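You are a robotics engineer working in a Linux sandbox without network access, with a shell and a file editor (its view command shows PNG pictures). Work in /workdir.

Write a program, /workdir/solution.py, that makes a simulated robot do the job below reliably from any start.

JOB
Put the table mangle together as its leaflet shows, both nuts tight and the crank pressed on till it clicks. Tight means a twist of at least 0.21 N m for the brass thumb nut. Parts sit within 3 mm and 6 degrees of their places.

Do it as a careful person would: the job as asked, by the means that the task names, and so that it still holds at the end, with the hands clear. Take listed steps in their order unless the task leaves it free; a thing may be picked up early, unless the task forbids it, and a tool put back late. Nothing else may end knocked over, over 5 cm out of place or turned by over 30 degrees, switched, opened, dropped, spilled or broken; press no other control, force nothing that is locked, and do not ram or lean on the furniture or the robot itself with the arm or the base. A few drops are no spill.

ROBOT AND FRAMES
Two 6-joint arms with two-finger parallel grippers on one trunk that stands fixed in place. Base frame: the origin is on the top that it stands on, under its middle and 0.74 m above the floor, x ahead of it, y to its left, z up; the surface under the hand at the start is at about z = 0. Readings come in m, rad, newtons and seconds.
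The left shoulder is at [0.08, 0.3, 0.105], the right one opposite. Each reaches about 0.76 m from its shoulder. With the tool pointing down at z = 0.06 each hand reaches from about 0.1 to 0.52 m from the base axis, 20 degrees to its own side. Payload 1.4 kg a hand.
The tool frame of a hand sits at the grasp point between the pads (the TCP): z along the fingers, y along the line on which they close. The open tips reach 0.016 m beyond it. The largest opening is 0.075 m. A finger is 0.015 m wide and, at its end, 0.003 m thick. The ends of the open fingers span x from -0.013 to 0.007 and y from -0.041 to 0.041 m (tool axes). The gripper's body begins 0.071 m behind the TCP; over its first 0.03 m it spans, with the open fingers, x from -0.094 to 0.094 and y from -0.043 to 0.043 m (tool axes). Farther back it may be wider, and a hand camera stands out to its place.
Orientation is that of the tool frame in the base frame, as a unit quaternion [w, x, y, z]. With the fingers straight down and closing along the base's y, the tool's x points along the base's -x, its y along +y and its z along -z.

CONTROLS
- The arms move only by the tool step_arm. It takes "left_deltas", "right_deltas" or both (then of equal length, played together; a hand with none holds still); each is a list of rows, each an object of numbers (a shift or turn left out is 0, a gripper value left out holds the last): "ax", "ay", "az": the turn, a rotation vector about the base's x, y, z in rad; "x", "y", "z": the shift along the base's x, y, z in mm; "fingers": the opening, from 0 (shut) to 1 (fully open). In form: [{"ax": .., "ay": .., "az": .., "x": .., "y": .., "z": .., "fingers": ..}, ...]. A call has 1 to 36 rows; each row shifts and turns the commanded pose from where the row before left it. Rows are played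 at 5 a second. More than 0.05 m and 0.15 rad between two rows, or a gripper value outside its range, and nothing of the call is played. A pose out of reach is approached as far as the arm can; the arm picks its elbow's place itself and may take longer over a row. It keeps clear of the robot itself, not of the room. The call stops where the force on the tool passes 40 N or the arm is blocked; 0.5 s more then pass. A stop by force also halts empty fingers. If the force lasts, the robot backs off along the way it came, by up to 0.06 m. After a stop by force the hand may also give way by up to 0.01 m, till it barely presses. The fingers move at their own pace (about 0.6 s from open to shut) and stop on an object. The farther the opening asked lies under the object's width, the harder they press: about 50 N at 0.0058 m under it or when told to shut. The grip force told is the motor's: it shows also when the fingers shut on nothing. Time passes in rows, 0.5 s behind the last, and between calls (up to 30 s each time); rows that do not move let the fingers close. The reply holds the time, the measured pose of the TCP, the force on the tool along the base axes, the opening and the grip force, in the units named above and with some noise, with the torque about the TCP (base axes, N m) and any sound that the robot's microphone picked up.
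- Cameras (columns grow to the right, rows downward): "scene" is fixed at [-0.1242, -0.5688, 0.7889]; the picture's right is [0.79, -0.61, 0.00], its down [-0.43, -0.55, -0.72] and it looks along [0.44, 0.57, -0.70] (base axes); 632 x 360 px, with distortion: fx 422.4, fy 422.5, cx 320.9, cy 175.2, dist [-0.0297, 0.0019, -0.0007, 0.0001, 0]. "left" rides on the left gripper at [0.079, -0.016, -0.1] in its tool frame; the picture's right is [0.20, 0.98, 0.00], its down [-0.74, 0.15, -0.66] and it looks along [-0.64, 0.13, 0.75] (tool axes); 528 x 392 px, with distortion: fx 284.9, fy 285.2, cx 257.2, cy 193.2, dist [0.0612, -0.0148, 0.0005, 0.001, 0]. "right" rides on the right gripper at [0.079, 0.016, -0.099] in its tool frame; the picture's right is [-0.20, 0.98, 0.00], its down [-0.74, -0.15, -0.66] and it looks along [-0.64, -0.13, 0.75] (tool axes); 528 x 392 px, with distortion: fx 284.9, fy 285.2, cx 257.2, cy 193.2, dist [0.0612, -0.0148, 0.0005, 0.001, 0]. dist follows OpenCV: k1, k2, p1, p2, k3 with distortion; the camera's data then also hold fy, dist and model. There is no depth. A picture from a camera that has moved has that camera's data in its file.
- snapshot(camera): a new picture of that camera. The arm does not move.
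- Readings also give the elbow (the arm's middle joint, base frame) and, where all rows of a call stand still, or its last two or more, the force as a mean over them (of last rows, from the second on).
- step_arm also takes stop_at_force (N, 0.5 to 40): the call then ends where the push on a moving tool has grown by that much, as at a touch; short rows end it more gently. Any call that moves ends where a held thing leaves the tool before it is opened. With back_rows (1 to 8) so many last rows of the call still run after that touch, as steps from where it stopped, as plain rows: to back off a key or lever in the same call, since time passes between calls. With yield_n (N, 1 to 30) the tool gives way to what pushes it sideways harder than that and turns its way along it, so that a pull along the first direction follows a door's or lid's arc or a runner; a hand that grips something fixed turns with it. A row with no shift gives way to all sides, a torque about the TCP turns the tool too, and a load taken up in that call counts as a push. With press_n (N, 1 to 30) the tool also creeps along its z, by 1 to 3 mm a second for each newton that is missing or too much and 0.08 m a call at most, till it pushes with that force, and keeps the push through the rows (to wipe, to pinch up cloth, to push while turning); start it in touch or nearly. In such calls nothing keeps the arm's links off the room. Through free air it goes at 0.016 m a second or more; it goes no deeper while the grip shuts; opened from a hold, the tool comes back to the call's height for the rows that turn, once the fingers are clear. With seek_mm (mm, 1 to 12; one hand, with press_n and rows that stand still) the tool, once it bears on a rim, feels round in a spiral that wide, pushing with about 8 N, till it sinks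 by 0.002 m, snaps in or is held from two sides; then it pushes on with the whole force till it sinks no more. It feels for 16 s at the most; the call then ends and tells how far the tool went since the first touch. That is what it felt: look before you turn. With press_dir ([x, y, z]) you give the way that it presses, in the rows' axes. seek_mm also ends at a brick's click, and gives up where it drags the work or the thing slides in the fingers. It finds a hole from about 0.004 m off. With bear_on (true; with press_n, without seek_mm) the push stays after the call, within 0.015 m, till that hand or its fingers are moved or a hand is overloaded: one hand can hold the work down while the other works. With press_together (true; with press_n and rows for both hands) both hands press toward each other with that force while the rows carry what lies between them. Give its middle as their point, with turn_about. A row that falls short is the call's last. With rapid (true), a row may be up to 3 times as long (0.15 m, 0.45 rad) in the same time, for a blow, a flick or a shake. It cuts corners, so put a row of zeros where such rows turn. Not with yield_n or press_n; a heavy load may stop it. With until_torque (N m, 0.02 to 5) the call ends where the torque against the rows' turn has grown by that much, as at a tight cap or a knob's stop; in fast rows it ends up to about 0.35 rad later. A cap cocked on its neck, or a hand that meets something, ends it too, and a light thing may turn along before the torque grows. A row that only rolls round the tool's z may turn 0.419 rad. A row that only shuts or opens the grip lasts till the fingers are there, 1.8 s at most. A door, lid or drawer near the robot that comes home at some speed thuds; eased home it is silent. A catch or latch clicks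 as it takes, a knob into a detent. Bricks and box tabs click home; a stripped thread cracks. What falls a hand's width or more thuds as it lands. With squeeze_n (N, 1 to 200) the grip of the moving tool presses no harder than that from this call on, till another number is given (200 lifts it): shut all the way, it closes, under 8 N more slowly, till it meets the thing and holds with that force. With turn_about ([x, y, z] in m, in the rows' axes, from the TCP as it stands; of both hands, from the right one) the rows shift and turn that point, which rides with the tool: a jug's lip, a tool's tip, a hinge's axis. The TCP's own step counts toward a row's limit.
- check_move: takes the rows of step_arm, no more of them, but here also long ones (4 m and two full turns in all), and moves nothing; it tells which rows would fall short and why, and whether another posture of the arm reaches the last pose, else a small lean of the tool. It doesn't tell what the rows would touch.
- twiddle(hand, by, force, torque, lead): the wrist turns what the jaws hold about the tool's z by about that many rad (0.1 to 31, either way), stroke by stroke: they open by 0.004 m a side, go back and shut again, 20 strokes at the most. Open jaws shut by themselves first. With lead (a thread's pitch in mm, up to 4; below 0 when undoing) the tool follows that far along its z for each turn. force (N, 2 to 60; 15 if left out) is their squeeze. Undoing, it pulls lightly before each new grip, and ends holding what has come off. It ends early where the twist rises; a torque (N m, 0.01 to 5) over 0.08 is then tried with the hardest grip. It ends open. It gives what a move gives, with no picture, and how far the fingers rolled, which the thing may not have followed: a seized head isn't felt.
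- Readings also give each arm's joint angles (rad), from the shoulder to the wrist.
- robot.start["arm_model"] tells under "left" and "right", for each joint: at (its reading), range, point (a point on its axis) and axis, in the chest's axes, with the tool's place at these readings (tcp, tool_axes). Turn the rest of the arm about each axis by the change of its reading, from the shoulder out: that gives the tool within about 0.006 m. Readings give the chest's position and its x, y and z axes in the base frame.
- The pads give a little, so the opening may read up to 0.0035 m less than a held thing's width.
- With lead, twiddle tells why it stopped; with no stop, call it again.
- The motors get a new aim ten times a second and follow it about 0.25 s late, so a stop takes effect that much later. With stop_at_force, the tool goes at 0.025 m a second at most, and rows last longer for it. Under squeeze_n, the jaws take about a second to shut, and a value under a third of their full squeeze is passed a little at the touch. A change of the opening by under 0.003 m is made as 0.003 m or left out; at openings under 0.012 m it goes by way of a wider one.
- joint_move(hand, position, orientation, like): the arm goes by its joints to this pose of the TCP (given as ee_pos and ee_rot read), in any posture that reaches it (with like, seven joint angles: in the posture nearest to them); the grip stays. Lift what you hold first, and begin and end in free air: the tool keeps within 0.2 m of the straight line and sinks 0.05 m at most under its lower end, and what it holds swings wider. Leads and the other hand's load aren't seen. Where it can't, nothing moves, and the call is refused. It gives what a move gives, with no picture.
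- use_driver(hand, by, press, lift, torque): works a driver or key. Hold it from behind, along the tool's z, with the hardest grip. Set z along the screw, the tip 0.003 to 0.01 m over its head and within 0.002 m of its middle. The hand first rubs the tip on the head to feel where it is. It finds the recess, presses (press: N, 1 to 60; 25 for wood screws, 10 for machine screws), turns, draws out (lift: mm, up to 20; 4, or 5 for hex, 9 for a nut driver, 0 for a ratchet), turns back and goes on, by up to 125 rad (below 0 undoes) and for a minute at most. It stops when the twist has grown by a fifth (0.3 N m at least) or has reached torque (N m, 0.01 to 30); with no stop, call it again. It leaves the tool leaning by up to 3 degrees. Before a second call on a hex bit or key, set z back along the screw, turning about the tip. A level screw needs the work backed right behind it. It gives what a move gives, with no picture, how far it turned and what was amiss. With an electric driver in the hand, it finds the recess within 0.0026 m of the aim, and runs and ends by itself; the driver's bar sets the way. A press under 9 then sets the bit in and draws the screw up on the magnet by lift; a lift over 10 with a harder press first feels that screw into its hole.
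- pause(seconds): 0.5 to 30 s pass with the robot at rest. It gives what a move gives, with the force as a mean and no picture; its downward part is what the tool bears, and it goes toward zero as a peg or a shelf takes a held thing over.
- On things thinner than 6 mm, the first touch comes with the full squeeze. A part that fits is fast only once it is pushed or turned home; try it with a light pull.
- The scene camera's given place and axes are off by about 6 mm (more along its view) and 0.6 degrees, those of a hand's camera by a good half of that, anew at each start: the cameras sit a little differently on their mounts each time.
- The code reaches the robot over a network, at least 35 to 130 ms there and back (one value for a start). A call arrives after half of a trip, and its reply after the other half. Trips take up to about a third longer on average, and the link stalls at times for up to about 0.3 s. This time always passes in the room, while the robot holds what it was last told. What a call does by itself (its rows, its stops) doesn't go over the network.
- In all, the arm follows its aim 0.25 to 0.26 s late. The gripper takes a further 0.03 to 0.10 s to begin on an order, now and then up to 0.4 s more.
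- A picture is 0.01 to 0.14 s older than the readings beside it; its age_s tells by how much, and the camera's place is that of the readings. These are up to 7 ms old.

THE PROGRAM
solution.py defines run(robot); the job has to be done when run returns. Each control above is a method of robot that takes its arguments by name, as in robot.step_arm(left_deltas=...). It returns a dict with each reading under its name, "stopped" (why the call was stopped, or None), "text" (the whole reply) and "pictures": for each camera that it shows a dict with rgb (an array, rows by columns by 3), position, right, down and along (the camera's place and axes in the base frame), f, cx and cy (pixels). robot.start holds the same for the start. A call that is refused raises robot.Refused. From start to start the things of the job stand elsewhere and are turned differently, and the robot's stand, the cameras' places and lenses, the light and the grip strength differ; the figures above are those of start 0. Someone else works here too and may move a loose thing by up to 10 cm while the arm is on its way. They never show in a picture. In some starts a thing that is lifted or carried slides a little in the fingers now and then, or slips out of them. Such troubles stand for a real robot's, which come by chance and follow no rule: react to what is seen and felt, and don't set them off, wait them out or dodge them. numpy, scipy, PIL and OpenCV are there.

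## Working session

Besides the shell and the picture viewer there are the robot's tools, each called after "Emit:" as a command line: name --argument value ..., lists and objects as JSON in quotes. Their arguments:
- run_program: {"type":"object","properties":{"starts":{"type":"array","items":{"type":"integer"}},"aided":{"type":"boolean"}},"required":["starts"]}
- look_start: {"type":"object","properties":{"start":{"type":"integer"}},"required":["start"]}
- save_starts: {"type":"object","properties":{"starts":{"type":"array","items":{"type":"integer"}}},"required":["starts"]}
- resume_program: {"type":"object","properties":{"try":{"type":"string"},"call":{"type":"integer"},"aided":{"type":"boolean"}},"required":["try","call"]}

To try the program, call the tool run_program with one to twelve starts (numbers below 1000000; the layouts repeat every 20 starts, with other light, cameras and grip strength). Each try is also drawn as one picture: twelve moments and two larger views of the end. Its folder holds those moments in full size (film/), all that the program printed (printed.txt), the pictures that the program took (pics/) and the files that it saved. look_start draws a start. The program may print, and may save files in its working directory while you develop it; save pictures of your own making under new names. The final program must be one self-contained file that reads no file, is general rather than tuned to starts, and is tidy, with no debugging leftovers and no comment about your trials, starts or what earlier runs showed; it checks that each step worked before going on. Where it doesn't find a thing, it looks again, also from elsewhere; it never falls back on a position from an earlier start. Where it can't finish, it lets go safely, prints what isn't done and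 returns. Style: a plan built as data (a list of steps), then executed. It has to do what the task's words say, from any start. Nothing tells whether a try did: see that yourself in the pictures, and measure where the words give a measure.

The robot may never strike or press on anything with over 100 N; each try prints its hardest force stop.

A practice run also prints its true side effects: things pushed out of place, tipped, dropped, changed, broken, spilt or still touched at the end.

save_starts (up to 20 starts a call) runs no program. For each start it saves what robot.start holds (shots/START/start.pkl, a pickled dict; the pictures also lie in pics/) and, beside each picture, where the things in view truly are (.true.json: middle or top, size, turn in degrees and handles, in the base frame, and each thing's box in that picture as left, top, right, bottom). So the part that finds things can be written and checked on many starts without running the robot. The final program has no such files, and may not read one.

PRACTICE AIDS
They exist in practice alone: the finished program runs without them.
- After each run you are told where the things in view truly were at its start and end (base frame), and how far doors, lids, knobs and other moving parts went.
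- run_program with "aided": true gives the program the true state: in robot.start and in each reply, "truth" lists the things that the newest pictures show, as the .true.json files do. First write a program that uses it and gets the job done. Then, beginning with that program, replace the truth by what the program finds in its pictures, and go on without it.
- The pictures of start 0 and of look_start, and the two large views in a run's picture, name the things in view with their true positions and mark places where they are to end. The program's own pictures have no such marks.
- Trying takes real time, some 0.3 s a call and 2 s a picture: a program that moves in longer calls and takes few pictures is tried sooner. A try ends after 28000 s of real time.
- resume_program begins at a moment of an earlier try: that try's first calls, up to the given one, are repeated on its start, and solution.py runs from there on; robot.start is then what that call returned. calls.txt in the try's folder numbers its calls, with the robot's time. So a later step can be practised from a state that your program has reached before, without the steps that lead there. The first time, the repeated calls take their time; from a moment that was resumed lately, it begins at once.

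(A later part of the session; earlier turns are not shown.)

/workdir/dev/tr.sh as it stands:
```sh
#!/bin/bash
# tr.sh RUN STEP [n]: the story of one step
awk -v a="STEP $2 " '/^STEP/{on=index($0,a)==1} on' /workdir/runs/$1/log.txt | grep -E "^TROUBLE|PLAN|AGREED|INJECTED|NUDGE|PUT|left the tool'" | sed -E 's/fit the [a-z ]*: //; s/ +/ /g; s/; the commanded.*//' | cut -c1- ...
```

```bash
cd /workdir; cat src/80_handling.py
```

```text
# ----------------------------------------------------------------------------
# Handling parts
# ----------------------------------------------------------------------------

SLIDING = sigmas((1.5, 0.1, 1.5), (0.2, 2.5, 0.2))
RETREAT = shift(z=-45)
NUDGE = 45.0
# A feed board with one end on the roller rest's lugs leaves room for a hand that comes in low.
RAMP, RAMP_Y = shift(z=22.7) @ turn(X, -9.6 * DEG), 40.3
Errand = namedtuple("Errand", "part seat hand index")
PECKS = [(0, 0), (0, 0), (1, 0), (-1, 0), (0, 1), (0, -1), (1, 1), (-1, -1), (1, -1), (-1, 1)]


def seated_doubt(seat):
    return sigmas(0.7 + 2.8 * np.abs(seat.out), (2, 2 + 6 * abs(seat.out[1]), 2))


def sits(part, seat):
    """Is a part as near to its seat as the eye can tell? It cannot be too deep, and a crank may swing."""
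    home = part.kind.nearest(seat.pose, part.local)
    off = apply(part.local, part.kind.middle) - apply(home, part.kind.middle)
    if part.kind is CRANKS:
        return (part.local - home)[:3, 3] @ seat.out < 9 and part.local[1, 1] > math.cos(12 * DEG)
    return off @ seat.out < 3.2 and np.linalg.norm(np.cross(off, seat.out)) < 3.2 and apart(part.local, home)[1] < 6.5 * DEG


class Fitter(Finder):
    """Picks parts up, passes them on and puts them into their seats."""

    def __init__(self, robot, kinds):
        super().__init__(robot, kinds)
        self.errand, self.uneven = None, []

    def pick(self, part, hold):
        arm, grasp, kind = hold.arm, hold.grasp, part.kind
        self.park(self.other(arm))
        self.travel(arm, hold.joints[-1], grasp.width + OPENING)

        def tool(height):
            return raised(arm, kind.nearest(part.placed(), hold.pose) @ grasp.tool, height)

        arm.escape = arm.placed()
        for height in (22, 3, 0):
            seen = self.look(arm, part)
            distance, angle = apart(tool(0), hold.pose @ grasp.tool)
            if (not seen and height > 0) or distance > 10 or angle > 15 * DEG:
                raise Trouble(f"the {part.name} is not where it was")
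            self.straight(arm, tool(height))
        if self.settle(arm, tool(0), 0.7) > 3:
            raise Trouble(f"the fingers do not get round the {part.name}")
        part.in_the_open = False
        part.local = kind.nearest(part.placed(), hold.pose)
        self.grip(arm, part, grasp)
        self.shift_weight(arm, kind.weight)
        self.straight(arm, raised(arm, arm.placed(), LIFT), 5)
        arm.escape = None
        self.check_load(arm)

    def grip(self, arm, part, grasp):
        """Shut the fingers on a part, which turns and moves into the middle between the pads."""
        self.set_fingers(arm, 0, squeeze_n=part.kind.squeeze)
        if not -4.5 < arm.gap - grasp.width < 2.5:
            self.set_fingers(arm, max(arm.gap + 6, grasp.width + OPENING))
            raise Trouble(f"the fingers did not close on the {part.name} as they should")
        off = as_motion(relative(arm, part) @ grasp.tool) * (1, 0, 1, 0, 1, 0)
        self.suppose(part, arm, motion(off) @ inverse(grasp.tool), sigmas((1.5, 0.25, 1.5), (0.6, 3, 0.6)))
        arm.load, arm.grasp, part.upset = part, grasp, False

    def shift_weight(self, arm, weight):
        """Take a load's weight on or off, without moving the tool."""
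        point, change = apply(arm.load.local, arm.load.kind.middle), weight - arm.weight
        arm.bear(weight, point)
        if abs(change) > 1:
            leads = np.outer(np.linspace(-0.75, 0, 4), arm.lead(arm.joints, change * Z, point))
            self.play(arm, [arm.joints] * 4, free=False, leads=leads)

    def check_load(self, arm):
        if arm.gap < arm.grasp.width - 5:
            raise Dropped(f"the {arm.load.name} has slipped out")
        self.belief.widen(arm.load, arm.load.wobble(SLIDING))
        self.look(arm, arm.load)

    def release(self, arm, parent, pose, sigma, opening=7):
        self.shift_weight(arm, 0)
        part, arm.load = arm.load, None
        self.set_fingers(arm, arm.gap + opening)
        self.suppose(part, parent, pose, sigma)

    def seating(self, hold, seat, distance):
        """The tool's pose that has the held part at a distance from its seat, leaning no more than it must."""
        arm, frame = hold.arm, self.frame.placed()
        chosen, most, onward = seat.attitudes[hold.attitude]
        grip = inverse(frame @ chosen) @ hold.pose
        grip = arm.load.kind.nearest(np.eye(4), grip) @ inverse(arm.load.local)
        ahead = frame @ shift(*distance * seat.out)
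        for pose, cost, _ in seat.attitudes:
            if cost < most and not len(onward):
                joints = arm.solve(ahead @ pose @ grip)
                if arm.room(joints) > 0.025 and self.space(arm).clearance(joints, arm.gap) > 1.5:
                    return ahead @ pose @ grip
        return ahead @ chosen @ grip

    def work_in(self, arm, tool, out):
        """Push the tool toward a pose, circling once if it sticks; tells how far it is still short of it."""
        u, v = across(out)
        self.straight(arm, tool, 2, free=False)
        self.note('work', arm, tool)
        if (arm.placed() - tool)[:3, 3] @ out > 3:
            angles = np.linspace(0, 4 * math.pi, 17)[1:]
            steps = [3.5 * math.sin(angle / 4) * (math.cos(angle) * u + math.sin(angle) * v) for angle in angles]
            self.play(arm, arm.solve(np.array([shift(*step) @ tool for step in steps])), free=False)
            self.note('work', arm, tool)
        return (arm.placed() - tool)[:3, 3] @ out

    def enter(self, hold, seat):
        """Bring the held part into its seat; returns the arms that have it in sight."""
        arm, part, out = hold.arm, hold.arm.load, self.frame.placed()[:3, :3] @ seat.out
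        self.make_room(arm)
        self.travel(arm, arm.solve(self.seating(hold, seat, seat.hover)))
        arm.escape = arm.placed()
        self.check_load(arm)
        high = min(seat.entry + 12, seat.hover)
        self.straight(arm, self.seating(hold, seat, high))
        self.look(arm, part)
        tools = [self.seating(hold, seat, distance) for distance in spread(seat.release, seat.hover, 35)]
        onward = [shift(*self.frame.placed()[:3, :3] @ step) @ tools[0] for step in seat.attitudes[hold.attitude].onward]
        coming = arm.solve(np.array([*tools, *onward, *(tool @ RETREAT for tool in onward[-1:])]))
        coming = coming[np.isfinite(coming).all(1)]
        watchers = [arm, self.other(arm)] if self.view(self.other(arm), part, coming=coming) else [arm]
        bumps = 0
        for aside in PECKS:
            if arm.room(arm.solve(self.seating(hold, seat, seat.entry))) < 0.01:
                raise Trouble(f"the {part.name} has turned too far in the fingers")
            for distance in (high, seat.entry + 5):
                self.straight(arm, self.seating(hold, seat, distance))
                for watcher in watchers:
                    self.look(watcher, part)
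            offset = shift(*seat.play * np.dot(aside, across(out)))
            above = offset @ self.seating(hold, seat, seat.entry + 3)
            self.straight(arm, above)
            self.settle(arm, above, 0.7, 3, out)
            self.note('above', arm, above)
            if (arm.placed() - above)[:3, 3] @ out > 6:
                bumps += 1
                if bumps > 1:
                    break
                self.belief.widen(part, part.straying())
                continue
            for distance in spread(seat.entry - 6, min(seat.release, seat.entry - 6), 12):
                short = self.work_in(arm, offset @ self.seating(hold, seat, distance), out)
                if short > 3:
                    break
            if distance + short < seat.enough + 1:
                return watchers
            self.belief.widen(part, part.wobble(SLIDING))
        raise Trouble(f"the {part.name} does not go in")

    def let_down(self, arm, seat):
        """Lower a crank that is on its shaft by the handle, which turns between the pads, till it hangs."""
        frame, start = self.frame.placed(), arm.placed()
        angle = as_motion(inverse(seat.pose) @ relative(self.frame, arm.load))[4]
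        arc = np.array([apply(frame @ seat.pose @ turn(Y, step), HANDLE) for step in spread(angle, 0, 4 * DEG)])
        tools = np.array([shift(*step) @ start for step in arc - arc[0] + 2 * frame[:3, 1]])
        self.set_fingers(arm, 0, squeeze_n=6)
        self.play(arm, arm.solve(tools), free=False)
        self.note('down', arm, tools[-1])

    def insert(self, hold, seat):
        """Put the held part into its seat and let go; tells whether it was then seen."""
        arm, part = hold.arm, hold.arm.load
        self.clicks = 0
        watchers = self.enter(hold, seat)
        for watcher in watchers:
            self.look(watcher, part)
        self.save_rel('in', part)
        if len(seat.attitudes[hold.attitude].onward):
            self.let_down(arm, seat)
            away = arm.placed() @ RETREAT
        else:
            away = self.seating(hold, seat, max(seat.hover, seat.release + 30))
            away = away if arm.room(arm.solve(away)) > 0.02 else self.seating(hold, seat, seat.hover)
        self.release(arm, self.frame, part.kind.nearest(seat.pose, relative(self.frame, part)), seated_doubt(seat))
        part.seat = seat
        self.straight(arm, away)
        arm.escape = None
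        return any([self.look(watcher, part) for watcher in watchers])

    def confirm(self, part, seen):
        """Make sure by eye that a part sits in its seat; one that does not counts as loose again."""
        seat, taken, amiss = part.seat, {hand: [] for hand in SIDE}, []
        nearer = self.nearer_arm(apply(self.frame.placed(), seat.pose[:3, 3]) - 0.5 * self.frame.local[:3, 3])
        for arm in (None, nearer, self.other(nearer), nearer, self.other(nearer)):
            if arm is not None:
                self.suppose(part, self.frame, part.kind.nearest(seat.pose, part.local), seated_doubt(seat))
                self.park(self.other(arm))
                seen = self.inspect(arm, part, taken[arm.name])
                taken[arm.name].append(arm.joints)
            self.save_rel('seat %s' % seen, part)
            if seen and sits(part, seat):
                self.suppose(part, self.frame, part.kind.nearest(seat.pose, part.local), sigmas(0.7, 1))
                return
            if seen:
                amiss.append(part.placed())
            if len(amiss) == 3:
                break
        part.seat, part.upset = None, True
        self.suppose(part, None, amiss[-1] if amiss else part.placed(), sigmas(2, 3))
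        if not amiss:
            self.miss(part)
        raise Trouble(f"the {part.name} does not sit in its place")

    def put_down(self, arm, hold):
        part, leaning = arm.load, hold.pose @ hold.grasp.tool @ arm.load.local
        pose = shift(z=bottom(part.kind, hold.pose) - bottom(part.kind, leaning)) @ leaning

        def tool(height):
            return raised(arm, pose @ inverse(part.local), height)

        self.make_room(arm)
        self.travel(arm, arm.solve(tool(LIFT)))
        arm.escape = arm.placed()
        self.check_load(arm)
        self.straight(arm, tool(10))
        self.settle(arm, tool(8), 0.8, 3)
        self.straight(arm, tool(-2), 2, free=False)
        short = (arm.placed() - tool(0))[2, 3]
        if short > 5.5 + self.attempt:
            self.uneven.append(apply(hold.pose, part.kind.middle)[:2])
            raise Trouble(f"there is something under the {part.name}")
        self.release(arm, None, hold.pose, sigmas((1.5, 1.5, 0.4), (0.2, 0.2, 2)), 12)
        self.straight(arm, raised(arm, arm.placed(), LIFT))
        arm.escape, part.in_the_open, part.upset = None, True, short > 5.5 or apart(pose, hold.pose)[1] > 4 * DEG
        self.look(arm, part)

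    def holder(self, part):
        """The number of the arm that holds a part and that of the grasp most like the present one, or None."""
        for hand, arm in enumerate(self.arms.values()):
            if arm.load is part:
                gaps = np.array([apart(tool, inverse(part.local)) for tool in part.kind.tools])
                return hand, int((gaps @ (1, 40)).argmin())
        return None

    def plan_moves(self, part, seat):
        """The first pair of holds on a part's cheapest way to its seat, and whether that pair gets it there."""
        kind, count, held = part.kind, len(part.kind.grasps), self.holder(part)
        spaces = [self.space(arm, (part,), parked=True) for arm in self.arms.values()]
        grasps = [dict(enumerate(kind.grasps)) for _ in spaces]
        hemmed = [grasp._replace(cost=grasp.cost + 2.5 * grasp.swivels) for grasp in kind.grasps]
        handy = dict(enumerate(kind.grasps if part.in_the_open else hemmed))
        picks = [{} if held else lifting_holds(space, kind, handy, part.placed()) for space in spaces]
        if held:
            picks[held[0]][held[1]] = Hold(0.0, part.parent, None, None, None)
            grasps[held[0]][held[1]] = part.parent.grasp._replace(tool=inverse(part.local))
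        places = [seating_holds(space, kind, each, self.frame.placed(), seat) for space, each in zip(spaces, grasps)]
        first, last = (np.concatenate([hold_costs(kind, found) for found in ends]) + part.setbacks.ravel()
                       for ends in (picks, places))
        leans = np.kron(np.eye(2), kind.leans - UNFIT) + UNFIT
        cost, chain, stops = cheapest_chain(first, [], last, leans)
        if cost > (UNFIT - 1 if kind in ROLLERS else 1.5):
            poses, between = self.resting_places(part, spaces[0])
            checked = {}
            while True:
                cost, chain, stops = cheapest_chain(first, between, last, leans)
                open_ends = {(stops[k // 2], link // count) for k, link in enumerate(chain[1:])} - set(checked)
                if not open_ends:
                    break
                for stop, hand in open_ends:
                    row = between[stop, hand * count:(hand + 1) * count]
                    likely = {index: grasps[hand][index] for index in np.flatnonzero(row < UNFIT)}
                    checked[stop, hand] = lifting_holds(spaces[hand], kind, likely, poses[stop])
                    row[:] = np.maximum(row, hold_costs(kind, checked[stop, hand]))
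        if cost >= UNFIT:
            self.errand = Errand(part, seat, *held) if held else None
            raise Hemmed(f"no way to bring the {part.name} to its place")
        hand, index = divmod(chain[0], count)
        self.planned(cost, chain, stops, count, stops and poses, picks[hand][index], places[chain[-1] // count][chain[-1] % count])
        self.errand = Errand(part, seat, hand, index)
        return picks[hand][index], checked[stops[0], hand][chain[1] % count] if stops else places[hand][index], not stops

    def resting_places(self, part, space):
        """Poses in which a part can be put down to be taken anew, and the rough cost of each grasp there."""
        kind, poses, costs = part.kind, [], []
        for rest, spots in self.roller_places(kind) if kind in ROLLERS else self.flat_places(part, space):
            spots = spots[cdist(spots[:, :2, 3], [(np.inf, np.inf), *self.uneven]).min(1) > 30]
            poses += list(spots @ rest)
            detours = np.linalg.norm(spots[:, :3, 3] - part.middle, axis=1, keepdims=True) / 3000
            costs.append(detours + np.hstack([rough_costs(arm, kind, rest, spots) for arm in self.arms.values()]))
        return poses, np.vstack(costs)

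    def roller_places(self, kind):
        free = [pose @ shift(z=-22) for pose in self.cradles() if not self.clashes(kind, pose)]
        yield kind.rests[0], np.reshape(free, (-1, 4, 4))

    def flat_places(self, part, space):
        """For each way that a part can lie: level poses on the table, the roller rest or the frame with room for it."""
        kind, frame, rest = part.kind, self.frame.placed(), self.rest.placed()
        points = [point for point in self.ground.spots() if np.linalg.norm(point - frame[:3, 3]) < 520]
        points += [apply(frame, BASE_TOP * Z), *(apply(rest, (0, y, 6)) for y in (-60, 0, 60) if self.rest in self.things)]
        upright = part.parent is None and kind.rests[0][2, :3] @ part.placed()[2, :3] > 0.9
        for lie in kind.rests[:1 if upright else 3]:
            spots = np.array([shift(*point) @ turn(Z, angle) for point in points for angle in kind.headings(lie, 22.5)])
            load = apply(spots @ lie, kind.load)
            free = space.tree.query(load + 22 * Z, distance_upper_bound=30)[0].min(1) > 18
            if kind.size > 50:
                free &= (self.ground.flat_at(load) | (spots[:, 2, 3:] > 1)).all(1)
            yield lie, spots[free]
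        if kind is BOARDS and self.rest in self.things:
            spots = np.array([rest @ turn(Z, end) @ shift(side * CRADLE_X, -RAMP_Y) for end in (0, math.pi) for side in BOTH])
            yield from [(RAMP @ turn(Z, angle), spots) for angle in (0, math.pi)]

    def open_ways(self, part):
        """The level ways along which a lying part can be pushed, those that lead to the most room first."""
        kind, pose, ways = part.kind, part.placed(), []
        spaces = [self.space(arm, (part,), parked=True) for arm in self.arms.values()]
        some = dict(enumerate(kind.grasps[::5 if kind.order > 2 else 2]))
        for angle in np.arange(0, 360, 20) * DEG:
            way = turn(Z, angle)[:3, 0]
            swept = np.vstack([apply(pose, kind.load) + 5 * Z + distance * way for distance in spread(12, NUDGE, 10)])
            if all(thing.solid.distance(apply(inverse(thing.placed()), swept)).min() > 0
                   for thing in self.things if thing is not part):
                end = shift(*NUDGE * way) @ pose
                choice = sum(len(lifting_holds(space, kind, some, end)) for space in spaces)
                room = spaces[0].tree.query(apply(end, kind.middle) + 30 * Z, distance_upper_bound=80)[0]
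                ways.append((math.log(1 + choice) + min(room, 80) / 40 + DICE.uniform(0, 0.5), way))
        return [way for _, way in sorted(ways, key=lambda each: -each[0])]

    def plan_nudge(self, part):
        """An arm, the pose of its tool behind a part and the shift that pushes the part into the open."""
        points, floor = apply(part.placed(), part.kind.load), bottom(part.kind, part.placed())
        for way, arm in product(self.open_ways(part), self.arms.values()):
            offsets = (points - part.middle) * (1, 1, 0)
            behind = 13 - (offsets @ way)[np.linalg.norm(np.cross(offsets, way), axis=1) < 12].min(initial=0)
            tools, push = pokes(np.r_[(part.middle - behind * way)[:2], floor + 6], -Z), (NUDGE + 8) * way
            ends = shift(*push) @ tools
            joints = arm.solve(np.array([raised(arm, tools, LIFT), tools, shift(*push / 2) @ tools, ends, raised(arm, ends, LIFT)]))
            costs = strain(joints[1], arm.room(joints).min(0), tools) + 0.5 * (tools[:, :3, 0] @ way) ** 2
            rows = np.flatnonzero(costs < UNFIT)
            for without, stages in (((), joints[:2]), ((part,), joints[2:])):
                space = self.space(arm, without, parked=True)
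                for stage in stages:
                    rows = rows[space.clearance(stage[rows], 0, floor=floor) > 1.5] if len(rows) else rows
            if len(rows):
                return arm, tools[rows[costs[rows].argmin()]], push
        raise Trouble(f"the {part.name} can neither be taken nor pushed")

    def nudge(self, part):
        """Push a part that no hand can take to where there is more room round it."""
        arm, tool, push = self.plan_nudge(part)
        self.park(self.other(arm))
        self.travel(arm, arm.solve(raised(arm, tool, LIFT)), 0)
        arm.escape, expected = arm.placed(), part.middle
        self.look(arm, part)
        tool = shift(*part.middle - expected) @ tool
        self.straight(arm, tool, 5)
        self.settle(arm, tool, 1, 2)
        self.suppose(part, None, shift(*NUDGE * unit(push)) @ part.placed(), sigmas(8, 10))
        self.straight(arm, shift(*push) @ tool, 4, free=False)
        self.straight(arm, raised(arm, shift(*0.9 * push) @ tool, LIFT), free=False)
        arm.escape = None

    def bring(self, part, seat):
        """Get a part into a hand that can put it into its seat; returns the hold there."""
        for move in range(14):
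            if self.holder(part) is None and (move == 0 or part.upset):
                self.locate(part)
            try:
                pick, place, final = self.plan_moves(part, seat)
            except Hemmed:
                if part.upset and part.parent is None:
                    self.nudge(part)
                part.upset = True
                raise
            if pick.arm.load is None:
                self.pick(part, pick)
            elif final:
                return place
            else:
                self.put_down(pick.arm, place)
                self.errand = None
        raise Trouble("too many moves")

    def fit(self, kind, seat):
        """Put a part of a kind into a seat."""
        def fitness(part):
            span = np.linalg.norm(part.middle - apply(self.frame.placed(), seat.pose[:3, 3]))
            return part.seat is not seat, self.holder(part) is None, part.tries // 2, part not in self.things, span

        part = min((part for part in self.parts if part.kind is kind and part.seat in (None, seat)), key=fitness)
        part.tries += 1
        self.confirm(part, part.seat is None and self.insert(self.bring(part, seat), seat))
        self.errand = None

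    def recover(self, dropped):
        """After a trouble: take stock of what the hands hold, and back them out into free air."""
        for arm in self.arms.values():
            part = arm.load
            if part is not None and (dropped or arm.gap < arm.grasp.width - 5):
                arm.load = None
                arm.bear(0.0, np.zeros(3))
                self.lose(part)
                self.set_fingers(arm, arm.grasp.width + 6)
            if arm.escape is not None:
                escape, arm.escape = arm.escape, None
                if arm.load is None and arm.gap > 3:
                    self.set_fingers(arm, arm.gap + 5)
                self.straight(arm, escape, free=False)
            self.unwedge(arm)
        if self.errand is not None:
            part, _, hand, index = self.errand
            gaps = np.array([apart(tool, part.kind.tools[index]) for tool in part.kind.tools])
            part.setbacks[hand] += 0.35 * np.exp(-gaps @ (0.1, 5))
            part.upset |= part.parent is None
            if self.holder(part) and part.setbacks[hand, index] > 0.6:
                self.set_aside(part.parent)

    def unwedge(self, arm):
        """Raise a hand that has no room to move off in."""
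        space, above = self.space(arm), raised(arm, arm.placed(), 25)
        if space.clearance(arm.joints, arm.gap, arm.burden) < 2 and arm.room(arm.solve(above)) > 0.02:
            before, after = space.clearance(np.array([arm.joints, arm.solve(above)]), arm.gap)
            if after >= min(before, 5):
                self.straight(arm, above, 4, free=False)

    def lose(self, part):
        """A part has fallen: into its seat if it was right over it, else to somewhere below."""
        pose, seat = relative(self.frame, part), self.errand.seat
        if np.linalg.norm(np.cross((pose - seat.pose)[:3, 3], seat.out)) < 8:
            self.suppose(part, self.frame, part.kind.nearest(seat.pose, pose), seated_doubt(seat))
            part.seat = seat
        else:
            self.suppose(part, None, part.placed(), sigmas(20, 20))
            self.miss(part)

    def set_aside(self, arm):
        """Put down what a hand holds wherever there is room, if need be from just above."""
        part, (hand, index) = arm.load, self.holder(arm.load)
        space, grasps = self.space(arm), {index: arm.grasp._replace(tool=inverse(part.local))}
        poses, costs = self.resting_places(part, space)
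        stops = np.argsort(costs[:, hand * len(part.kind.grasps) + index], kind="stable")
        for height, stop in product((0, 8, 20), [*stops[:25], *DICE.permutation(stops)[:60]]):
            for hold in lifting_holds(space, part.kind, grasps, shift(z=height) @ poses[stop]).values():
                self.put_down(arm, hold)
                part.upset = True
                return
        raise Trouble(f"no room to put the {part.name} down")

    def withdraw(self):
        """Empty the hands and take them away from the work."""
        for arm in self.arms.values():
            if arm.load is not None:
                self.set_aside(arm)
        for arm in self.arms.values():
            self.make_room(arm)
        for arm in self.arms.values():
            self.park(arm)
```

```bash
cd /workdir; cat src/65_grasping.py; cat src/90_plan.py
```

```text
# ----------------------------------------------------------------------------
# Kinds of parts, their seats in the frame, and the choice of grasps
# ----------------------------------------------------------------------------

PAD = 8.0
LIFT = 40.0
OPENING = 15.0
LEAN = 16 * DEG
FINGERTIP = np.array([4.0, 0, 13.5])
UNFIT = 99.0

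# The pads close along `line` on `width`, at the distance `back` before `centre` as the tool comes. In a pinch
# that `swivels` the part can turn between the pads.
Pinch = namedtuple("Pinch", "centre line width cost back swivels", defaults=(0.0, 0.0, False))
Grasp = namedtuple("Grasp", "tool centre width cost swivels")
Hold = namedtuple("Hold", "cost arm grasp pose joints attitude", defaults=(0,))


class Kind:
    """A sort of part: its shape, the turns that leave it alike, how it can lie and where it can be pinched."""

    def __init__(self, name, solid, colour, pinches, ups=(Z,), axis=Z, order=1, flips=False, squeeze=25.0, weight=0.2):
        self.name, self.solid, self.colour, self.squeeze, self.weight = name, solid, colour, squeeze, weight
        self.axis, self.order, self.flips, self.middle = axis, order, flips, solid.surface.mean(0)
        self.size = solid.extents.max()
        self.ends = [np.eye(4), shift(*self.middle) @ turn(X, math.pi) @ shift(*-self.middle)][:1 + flips]
        self.alike = np.array([end @ turn(axis, 2 * math.pi * k / order) for end in self.ends for k in range(order)])
        self.load = thinned(solid.surface, max(5.0, self.size / 24))
        self.rests = [self.resting(unit(up)) for up in ups]
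        self.grasps = [grasp for pinch in pinches for grasp in self.grasps_for(pinch)]
        self.tools = np.array([grasp.tool for grasp in self.grasps])

    def resting(self, up):
        """The pose in which the part lies on the origin with one of its directions pointing up."""
        pose = turn(unit(np.cross(up, Z)) if abs(up[2]) < 1 else X, math.acos(up[2])) @ shift(*-self.middle)
        return shift(z=-apply(pose, self.solid.surface)[:, 2].min()) @ pose

    def headings(self, rest, step):
        """The turns about the vertical that give unlike poses of a lying part."""
        upright = abs((rest[:3, :3] @ self.axis)[2]) > 0.99
        return np.arange(0, 360 / (self.order if upright else 1), step) * DEG

    def tilt_step(self, pinch):
        return 5 if pinch.swivels else 15 if self.axis[1] else 7.5 if self.size < 100 else 5

    def grasps_for(self, pinch):
        balls, ahead = hand_balls("left", pinch.width + 8), across(pinch.line)[0]
        for side in BOTH:
            level = shift(*pinch.centre)
            level[:3, :3] = np.array([np.cross(side * pinch.line, ahead), side * pinch.line, ahead]).T
            for tilt in np.arange(0, 360, self.tilt_step(pinch)) * DEG:
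                tool = level @ turn(Y, tilt) @ shift(z=-PAD - pinch.back)
                if (self.solid.distance(apply(tool, balls[:, :3])) - balls[:, 3]).min() > 2:
                    yield Grasp(tool, pinch.centre, pinch.width, pinch.cost, pinch.swivels)

    @cached_property
    def leans(self):
        """The cost of letting a part go as if it had another grasp of the same pinch, so that it tips flat."""
        pinches = np.array([[*grasp.centre, *grasp.tool[:3, 1]] for grasp in self.grasps])
        angles = cdist(self.tools[:, :3, 2], self.tools[:, :3, 2])
        return np.where((cdist(pinches, pinches) < 0.01) & (angles < (LEAN if self.size < 50 else 0.01)), 5 * angles, UNFIT)

    def nearest(self, pose, like):
        """Of the poses that are as good as `pose`, the one that is nearest to `like`."""
        pose = min(pose @ self.alike, key=lambda other: apart(other, like)[1])
        if self.order > 2:
            u, v = across(self.axis)
            seen = pose[:3, :3].T @ like[:3, :3]
            return pose @ turn(self.axis, math.atan2(v @ seen @ u - u @ seen @ v, u @ seen @ u + v @ seen @ v))
        return pose


def roller_kind(name, solid, colour, weight):
    return Kind(name, solid, colour, [Pinch((0, 0, 0), X, 44)], axis=Y, order=24, squeeze=200, weight=weight)


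def slider_kind(name, solid, colour, top, middle, ups, weight):
    pinches = [Pinch((0, 0, top), Y, 15), Pinch((0, 0, middle), Y, 15, 0.25, 6), Pinch((0, 0, middle), X, 27, 0.25, 6)]
    return Kind(name, solid, colour, pinches, ups, order=2, weight=weight)


FRAMES = Kind("frame", FRAME, "green", [], order=2)
LADEN_RESTS = Kind("roller rest", LADEN_REST, "wood", [])
BEARINGS = slider_kind("bearing", BEARING, "metal", 20.5, 11, (Z, Y, X, -Z), 0.6)
BLOCKS = slider_kind("pressure block", BLOCK, "cream", 24, 16, (Z, Y, X), 0.2)
SPRINGS = Kind("spring", SPRING, "red", [Pinch((0, 0, 17), Y, 16.3), Pinch((0, 0, 14), Y, 16.3, 0.2, 5)], (Z, X),
               order=24, flips=True)
NUTS = Kind("nut", NUT, "metal", [Pinch((0, 0, 14.5), Y, 28), Pinch((0, 0, 11), Y, 28, 0.25, 3),
                                  Pinch((0, 0, 7), Y, 28, 0.3), Pinch((0, 0, 8), Y, 28, 0.5, 4)],
            (Z, -Z, X, (0.65, 0, 0.76)), order=24)
WOOD_ROLLERS = roller_kind("wooden roller", WOOD_ROLLER, "wood", 4.0)
RUBBER_ROLLERS = roller_kind("rubber roller", RUBBER_ROLLER, "blue", 5.5)
BEAMS = Kind("top beam", BEAM, "green", [Pinch((0, y, z), X, width, cost + abs(y) / 150) for y in (-20, 0, 20)
                                         for z, width, cost in ((21, 13.6, 0), (10.5, 60, 0.05))],
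             order=2, squeeze=200, weight=4.0)
BOARDS = Kind("feed board", BOARD, "wood", [Pinch((19.25, y, z), X, 11.5, abs(y) / 300 + (z - 20) / 30)
                                            for y in (-50, -25, 0, 25, 50) for z in (20, 24)], squeeze=200, weight=0.7)
CRANKS = Kind("crank", CRANK, "green", [Pinch(HANDLE, X, 22, 0, 1, True), Pinch((0, -7, 0), X, 22, 0.1, 1),
                                        Pinch((32, -19.6, 0), Y, 8.8, 0.1, 1)], (Z, -Z), squeeze=200, weight=0.8)
ROLLERS = (WOOD_ROLLERS, RUBBER_ROLLERS)


class Part(Body):
    """One of the mangle's parts: loose on the table, in a hand or in a seat of the frame."""

    def __init__(self, kind):
        super().__init__(kind.name, kind.solid, np.eye(4))
        self.kind, self.seat, self.setbacks = kind, None, np.zeros((2, len(kind.grasps)))
        self.tries, self.in_the_open, self.upset = 0, False, False

    @property
    def middle(self):
        return apply(self.placed(), self.kind.middle)

    def wobble(self, sigma):
        """The covariance of errors along and about the parent's axes, turning about the pads or the middle."""
        back = inverse(self.local)
        pivot = apply(back, PAD * Z) if isinstance(self.parent, Arm) else self.kind.middle
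        carry = np.kron(np.eye(2), back[:3, :3])
        carry[:3, 3:] = np.cross(pivot, back[:3, :3].T).T
        return carry @ np.diag(sigma ** 2) @ carry.T

    def straying(self):
        """The covariance of a move that the part may have made unnoticed."""
        if isinstance(self.parent, Arm):
            return self.wobble(sigmas((4, 0.3, 4), (0.6, 9, 0.6)))
        if self.seat is not None:
            return self.wobble(sigmas(1 + 5 * np.abs(self.seat.out), (3, 3, 1)))
        return self.wobble(sigmas((5, 5, 0.05), (0.02, 0.02, min(10.0, 400 / self.kind.size))))


# A seat is a pose in the frame. The part goes in against `out`, in one of the `attitudes`. Along that way it
# waits at `hover`, meets the frame at `entry`, is safely in from `enough` on and is let go at `release`.
@dataclass(eq=False)
class Seat:
    pose: np.ndarray
    attitudes: list
    out: np.ndarray
    hover: float
    entry: float
    enough: float
    release: float
    play: float


# A way of holding a part as it goes in, and the shifts that the hand has to make once it is in.
Attitude = namedtuple("Attitude", "pose cost onward", defaults=((),))

BEARING_Z, WOOD_Z, RUBBER_Z, BLOCK_Z, THREAD_Z, TIGHT_Z = 34.0, 58.0, 102.0, 102.0, 171.5, 165.0


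def seat_at(pose, heights, leans=(0,), lean_axis=Y, play=1.1):
    attitudes = [Attitude(pose @ turn(unit(lean_axis), lean * DEG), 0.05 * abs(lean)) for lean in leans]
    return Seat(pose, attitudes, Z, *np.array(heights) - pose[2, 3], play)


def bearing_seat(side):
    return seat_at(shift(0, side * POST_Y, BEARING_Z), POST_TOP + np.array([40, 0, -4, -8]))


def roller_seat(z):
    return seat_at(shift(z=z), (STUD_TOP + 25, POST_TOP + 22, z + 4, z), play=2.0)


def block_seat(side):
    return seat_at(shift(0, side * POST_Y, BLOCK_Z), POST_TOP + np.array([40, 0, -5, -11]))


def spring_seat(side):
    return seat_at(shift(0, side * POST_Y, BLOCK_Z + 26.5), BLOCK_Z + np.array([62, 38, 33, 27.5]))


def nut_seat(side):
    return seat_at(shift(-side * STUD_X, side * POST_Y, THREAD_Z), STUD_TOP + np.array([12, 0, -3, -6]), play=0.6)


def board_seat(side):
    pose = turn(Z, (1 - side) * math.pi / 2) @ shift(PIN_X + 4, 0, SHELF_TOP)
    return seat_at(pose, PIN_TOP + np.array([13, 1, -4, -9]), (0, 2, 4, 6, 8))


def beam_seat():
    return seat_at(shift(z=PILLAR_TOP), STUD_TOP + np.array([8, 0, -3, -24]), range(0, -13, -2), (-STUD_X, POST_Y, 0))


def crank_seat():
    """The crank goes on with its arm about level, and is then let down by its handle till it hangs."""
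    hanging, attitudes = shift(0, -146, RUBBER_Z) @ turn(Y, math.pi / 2), []
    for angle in np.array([-105, -90, -75, -60, 60, 75, 90, 105]) * DEG:
        arc = [apply(hanging @ turn(Y, part * angle), HANDLE) for part in np.linspace(1, 0, 5)]
        attitudes.append(Attitude(hanging @ turn(Y, angle), 0.3 * abs(abs(angle) - math.pi / 2), arc[1:] - arc[0]))
    return Seat(hanging, attitudes, -Y, 30, 16, 8, 2, 0.8)


def strain(joints, room, tools):
    """The cost of a posture that is near the joints' limits or has the tool far from upright."""
    leaning = np.arccos(np.clip(-tools[..., 2, 2], -1, 1))
    cost = 1.2 * np.clip(1 - room / 0.22, 0, 1) ** 2 + 0.15 * leaning ** 2 + 0.03 * np.abs(joints[..., 4:]).sum(-1)
    return np.where(room > 0.045, cost + 0.3, UNFIT)


def raised(arm, tools, height):
    """Tool poses lifted by a height; close to the arm's foot they also draw back, to keep clear of it."""
    span = np.linalg.norm((tools - arm.parent.local)[..., :2, 3], axis=-1, keepdims=True)
    lifted = shift(z=height) @ tools
    lifted[..., :2, 3] -= height * np.clip((170 - span) / 60, 0, 1) * tools[..., :2, 2]
    return lifted


def holds(space, kind, grasps, pose, way, floor=0.0, opening=OPENING):
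    """For each of some grasps, by their numbers, the best hold on a part; way(tool) lists the poses to go through."""
    arm, poses, numbers = space.arm, pose @ kind.alike, list(grasps)
    tools = poses[:, None] @ np.array([grasp.tool for grasp in grasps.values()]).reshape(-1, 4, 4)
    joints = arm.solve(np.array(way(tools)))
    costs = strain(joints[0], arm.room(joints).min(0), tools)
    costs[np.abs(np.nan_to_num(joints[0] - joints[-1])).max(-1) > 1.0] = UNFIT
    found = {}
    for column in np.flatnonzero((costs < UNFIT).any(0)):
        grasp = grasps[numbers[column]]
        rows = [row for row in np.argsort(costs[:, column])[:12] if costs[row, column] < UNFIT]
        gap = min(grasp.width + opening, FULL_GAP)
        clear = space.clearance(joints[:, rows, column].reshape(-1, 6), gap, floor=floor).reshape(len(joints), -1).min(0)
        total = np.where(clear > 0.3, costs[rows, column] + 0.4 * np.clip(1 - clear / 4, 0, 1) ** 2 + grasp.cost, UNFIT)
        if total.min() < UNFIT:
            row = rows[total.argmin()]
            found[numbers[column]] = Hold(total.min(), arm, grasp, poses[row], joints[:, row, column])
    return found


def bottom(kind, pose):
    return apply(pose, kind.solid.surface)[:, 2].min()


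def lifting_holds(space, kind, grasps, pose):
    return holds(space, kind, grasps, pose, lambda tools: [tools, raised(space.arm, tools, LIFT)], bottom(kind, pose))


def seating_holds(space, kind, grasps, frame, seat):
    found = {}
    for attitude, (pose, cost, onward) in enumerate(seat.attitudes):
        steps = [seat.release * seat.out, *onward, seat.entry * seat.out, seat.hover * seat.out] @ frame[:3, :3].T
        fitting = {index: grasp for index, grasp in grasps.items() if grasp.swivels or not len(onward)}
        best = holds(space, kind, fitting, frame @ pose, lambda tools: [shift(*step) @ tools for step in steps], opening=6)
        for index, hold in best.items():
            if index not in found or hold.cost + cost < found[index].cost:
                found[index] = hold._replace(cost=hold.cost + cost, attitude=attitude)
    return found


def pokes(point, way):
    """Poses of the tool that have its shut fingertips at a point, pointing more or less along a way."""
    level = shift(*point)
    level[:3, :3] = np.array([*across(way), way]).T
    spins = np.array([turn(Z, angle) for angle in np.arange(0, 360, 20) * DEG])
    leans = np.array([turn(X, angle) for angle in np.arange(5, 56, 10) * DEG])
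    return (level @ spins[:, None, None] @ leans[:, None] @ spins @ shift(*-FINGERTIP)).reshape(-1, 4, 4)


def hold_costs(kind, found):
    return np.array([found[index].cost if index in found else UNFIT for index in range(len(kind.grasps))])


def rough_costs(arm, kind, rest, spots):
    """For a part lying at each spot: the cost of each grasp, going by the arm's joints and the table alone."""
    costs = np.full((len(spots), len(kind.grasps)), UNFIT)
    for index, grasp in enumerate(kind.grasps):
        tools, balls = rest @ kind.alike @ grasp.tool, hand_balls(arm.name, grasp.width + OPENING)
        tools = tools[(apply(tools, balls[:, :3])[..., 2] - balls[:, 3]).min(1) > 0.3]
        if len(tools):
            tools = spots[:, None] @ tools
            joints = arm.solve(np.array([tools, raised(arm, tools, LIFT)]))
            costs[:, index] = strain(joints[0], arm.room(joints).min(0), tools).min(1) + grasp.cost
    return costs


def cheapest_chain(first, between, last, leans, most=4):
    """From costs by grasp: the cheapest resting places, and in turn the grasps for taking up and for letting go."""
    reach, trail, best = first, [], (UNFIT, [], [])
    for _ in range(most + 1):
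        total = reach + last
        if total.min() < best[0]:
            grasps, places = [total.argmin()], []
            for taken_with, put_with, taken_at in trail[::-1]:
                places.insert(0, taken_at[grasps[0]])
                grasps[:0] = taken_with[put_with[places[0]]], put_with[places[0]]
            best = total.min(), grasps, places
        if not len(between):
            break
        held = reach[:, None] + leans
        down = held.min(0) + between
        up = down.min(1)[:, None] + between
        trail.append((held.argmin(0), down.argmin(1), up.argmin(0)))
        reach = up.min(0)
    return best


# ----------------------------------------------------------------------------
# The plan
# ----------------------------------------------------------------------------

ATTEMPTS = 14
RIGHT, LEFT, FRONT, REAR = -1, 1, -1, 1
Step = namedtuple("Step", "title action arguments", defaults=((),))


def fitting(title, kind, seat):
    return Step("fit the " + title, Assembler.fit, (kind, seat))


def build_plan():
    """The steps in the leaflet's order."""
    nuts, crank = {"right": nut_seat(RIGHT), "left": nut_seat(LEFT)}, crank_seat()
    return [
        Step("fold the arms back", Assembler.fold_arms),
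        Step("find the frame", Assembler.find_frame),
        Step("take the measure of the arms", Assembler.calibrate_arms),
        Step("find the parts", Assembler.survey),
        fitting("right bearing", BEARINGS, bearing_seat(RIGHT)),
        fitting("left bearing", BEARINGS, bearing_seat(LEFT)),
        fitting("wooden roller", WOOD_ROLLERS, roller_seat(WOOD_Z)),
        fitting("rubber roller", RUBBER_ROLLERS, roller_seat(RUBBER_Z)),
        fitting("right pressure block", BLOCKS, block_seat(RIGHT)),
        fitting("left pressure block", BLOCKS, block_seat(LEFT)),
        fitting("right spring", SPRINGS, spring_seat(RIGHT)),
        fitting("left spring", SPRINGS, spring_seat(LEFT)),
        fitting("top beam", BEAMS, beam_seat()),
        *[fitting(side + " nut", NUTS, seat) for side, seat in nuts.items()],
        *[Step(f"tighten the {side} nut", Assembler.tighten, (seat,)) for side, seat in nuts.items()],
        fitting("front feed board", BOARDS, board_seat(FRONT)),
        fitting("rear feed board", BOARDS, board_seat(REAR)),
        fitting("crank", CRANKS, crank),
        Step("press the crank on", Assembler.press_crank, (crank,)),
    ]


def carry_out(assembler, step):
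    """Try a step till it has worked; tells whether it did."""
    dropped = None
    for attempt in range(ATTEMPTS):
        assembler.attempt = attempt
        try:
            if dropped is not None:
                assembler.recover(dropped)
            step.action(assembler, *step.arguments)
            return True
        except (Trouble, ValueError, np.linalg.LinAlgError) as trouble:
            print(f"{step.title}: {trouble}")
            dropped = isinstance(trouble, Dropped)
    with suppress(Trouble):
        assembler.recover(dropped)
    return False


def run(robot):
    plan = build_plan()
    assembler = Assembler(robot, [step.arguments[0] for step in plan if step.action is Assembler.fit])
    while plan and carry_out(assembler, plan[0]):
        plan.pop(0)
    carry_out(assembler, Step("take the hands away", Assembler.withdraw))
    print("Not done: " + "; ".join(step.title for step in plan) if plan else "The mangle is put together.")
```

```bash
cd /workdir; dev/tr.sh 028_start505 19 60; echo; dev/tr.sh 028_start508 19 40; echo; dev/tr.sh 028_start512 18 40
```

```text
 PLAN 1.9 RR [(125, -143, 10)] w22 pick 15/0.40 seat 25/0.29
 PLAN 1.5 RR [(125, -143, 10)] w22 pick held seat 25/0.29
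 PUT crank [ 125.3 -143.1 10.9] [ 0. 0. 22.5] lean 0
 INJECTED crank [ 351.5 -130.6 86.5] [-0.3 -0.8 7.9]
TROUBLE #1206 injected 
 log(' INJECTED',arm.load.name,short(arm.load.placed()));s.set_fingers(arm,0);raise Dropped('injected')
 AGREED [1212, 1216, 1218] crank 8.7s ['[ 425.7 -141.5 21.1] [ -2. 8.6 -12.1]']
 PLAN 2.0 RR [(212, -19, 16)] w22 pick 22/0.58 seat 33/0.39
TROUBLE #1229 no way to bring the crank to its place 
TROUBLE #1229 no way to bring the crank to its place 
TROUBLE #1229 no room to put the crank down 
TROUBLE #1229 no room to put the crank down 
TROUBLE #1229 no room to put the crank down 
TROUBLE #1229 no room to put the crank down 
TROUBLE #1229 no room to put the crank down 
TROUBLE #1229 no room to put the crank down 
TROUBLE #1229 no room to put the crank down 
TROUBLE #1229 no room to put the crank down 
TROUBLE #1229 no room to put the crank down 
TROUBLE #1229 no room to put the crank down 
TROUBLE #1229 no room to put the crank down 
TROUBLE #1229 withdraw: no room to put the crank down 
TROUBLE #1229 withdraw: no room to put the crank down 
TROUBLE #1229 withdraw: no room to put the crank down 
TROUBLE #1229 withdraw: no room to put the crank down 
TROUBLE #1229 withdraw: no room to put the crank down 
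TROUBLE #1229 withdraw: no room to put the crank down 
TROUBLE #1229 withdraw: no room to put the crank down 
TROUBLE #1229 withdraw: no room to put the crank down 
TROUBLE #1229 withdraw: no room to put the crank down 
TROUBLE #1229 withdraw: no room to put the crank down 
TROUBLE #1229 withdraw: no room to put the crank down 
TROUBLE #1229 withdraw: no room to put the crank down 
TROUBLE #1229 withdraw: no room to put the crank down 
TROUBLE #1229 withdraw: no room to put the crank down 

 PLAN 1.8 RR [(173, 37, 16)] w22 pick 0/0.33 seat 30/0.32
 PLAN 1.4 RR [(173, 37, 16)] w22 pick held seat 30/0.32
 PUT crank [173.7 37.1 16.9] [0. 0. 0.] lean 0
 INJECTED crank [ 327.3 -116.9 156.6] [ 0.6 -12.9 4.2]
TROUBLE #1110 injected 
 log(' INJECTED',arm.load.name,short(arm.load.placed()));s.set_fingers(arm,0);raise Dropped('injected')
TROUBLE #1152 the crank is not to be found 
TROUBLE #1193 the crank is not to be found 
TROUBLE #1232 the crank is not to be found 
TROUBLE #1270 the crank is not to be found 
 AGREED [1294, 1296, 1298] crank 7.1s []
 AGREED [1304, 1306, 1308] crank 7.2s []
TROUBLE #1351 the crank is not to be found 
TROUBLE #1388 the crank is not to be found 
 AGREED [1408, 1411, 1413] crank 7.6s []
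TROUBLE #1457 the crank is not to be found 
TROUBLE #1504 the crank is not to be found 
TROUBLE #1544 the crank is not to be found 
TROUBLE #1587 the crank is not to be found 
TROUBLE #1633 the crank is not to be found 
TROUBLE #1678 the crank is not to be found 
TROUBLE #1718 the crank is not to be found 

 AGREED [1019, 1021, 1023] feed board 6.7s ['[309. 241.5 3.8] [ 0.4 0.2 -90.8]']
 PLAN 3.0 LRL [(262, 68, 6), (301, 47, 22)] w12 pick 5/0.46 seat 65/0.21
 PLAN 2.7 LRL [(262, 68, 6), (301, 47, 22)] w12 pick held seat 65/0.21
 PUT feed board [262. 68.5 6. ] [ -0. -0. -90.] lean 0
 INJECTED feed board [238.6 131.1 98.4] [ -7.2 0.2 -102. ]
TROUBLE #1036 injected 
 log(' INJECTED',arm.load.name,short(arm.load.placed()));s.set_fingers(arm,0);raise Dropped('injected')
 AGREED [1042, 1044, 1046] feed board 7.5s ['[269.8 170.8 7.9] [ -0.6 -0.2 -96.5]']
 PLAN 2.7 RR [(230, -37, 22)] w12 pick 35/0.12 seat 65/0.23
 PLAN 1.9 RR [(230, -37, 22)] w12 pick held seat 65/0.23
 PUT feed board [230.1 -37.5 22.7] [-9.6 -0.3 3.4] lean 0
 PLAN 1.3 R [] w12 pick 55/0.58 seat 65/0.23
 PLAN 0.8 R [] w12 pick held seat 65/0.24
 INJECTED feed board [326.3 12.8 211.4] [ 1.7 -16.9 2.4]
TROUBLE #1081 injected 
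 log(' INJECTED',arm.load.name,short(arm.load.placed()));s.set_fingers(arm,0);raise Dropped('injected')
 AGREED [1105, 1108, 1110] feed board 3.7s []
TROUBLE #1149 the feed board is not to be found 
TROUBLE #1181 the feed board is not to be found 
 AGREED [1212, 1215, 1218] feed board 2.5s []
TROUBLE #1264 the feed board is not to be found 
 AGREED [1288, 1290, 1292] feed board 2.9s []
TROUBLE #1330 the feed board is not to be found 
TROUBLE #1372 the feed board is not to be found 
TROUBLE #1413 the feed board is not to be found 
TROUBLE #1457 the feed board is not to be found 
 AGREED [1467, 1471, 1473] feed board 5.5s ['[606.4 756.1 3.6] [ 17.7 27.7 -86.6]']
 AGREED [1477, 1479, 1483] feed board 4.6s []
TROUBLE #1522 the feed board is not to be found 
TROUBLE #1558 the feed board is not to be found 
TROUBLE #1595 the feed board is not to be found 
TROUBLE #1632 the feed board is not to be found 
TROUBLE #1668 the feed board is not to be found 
```

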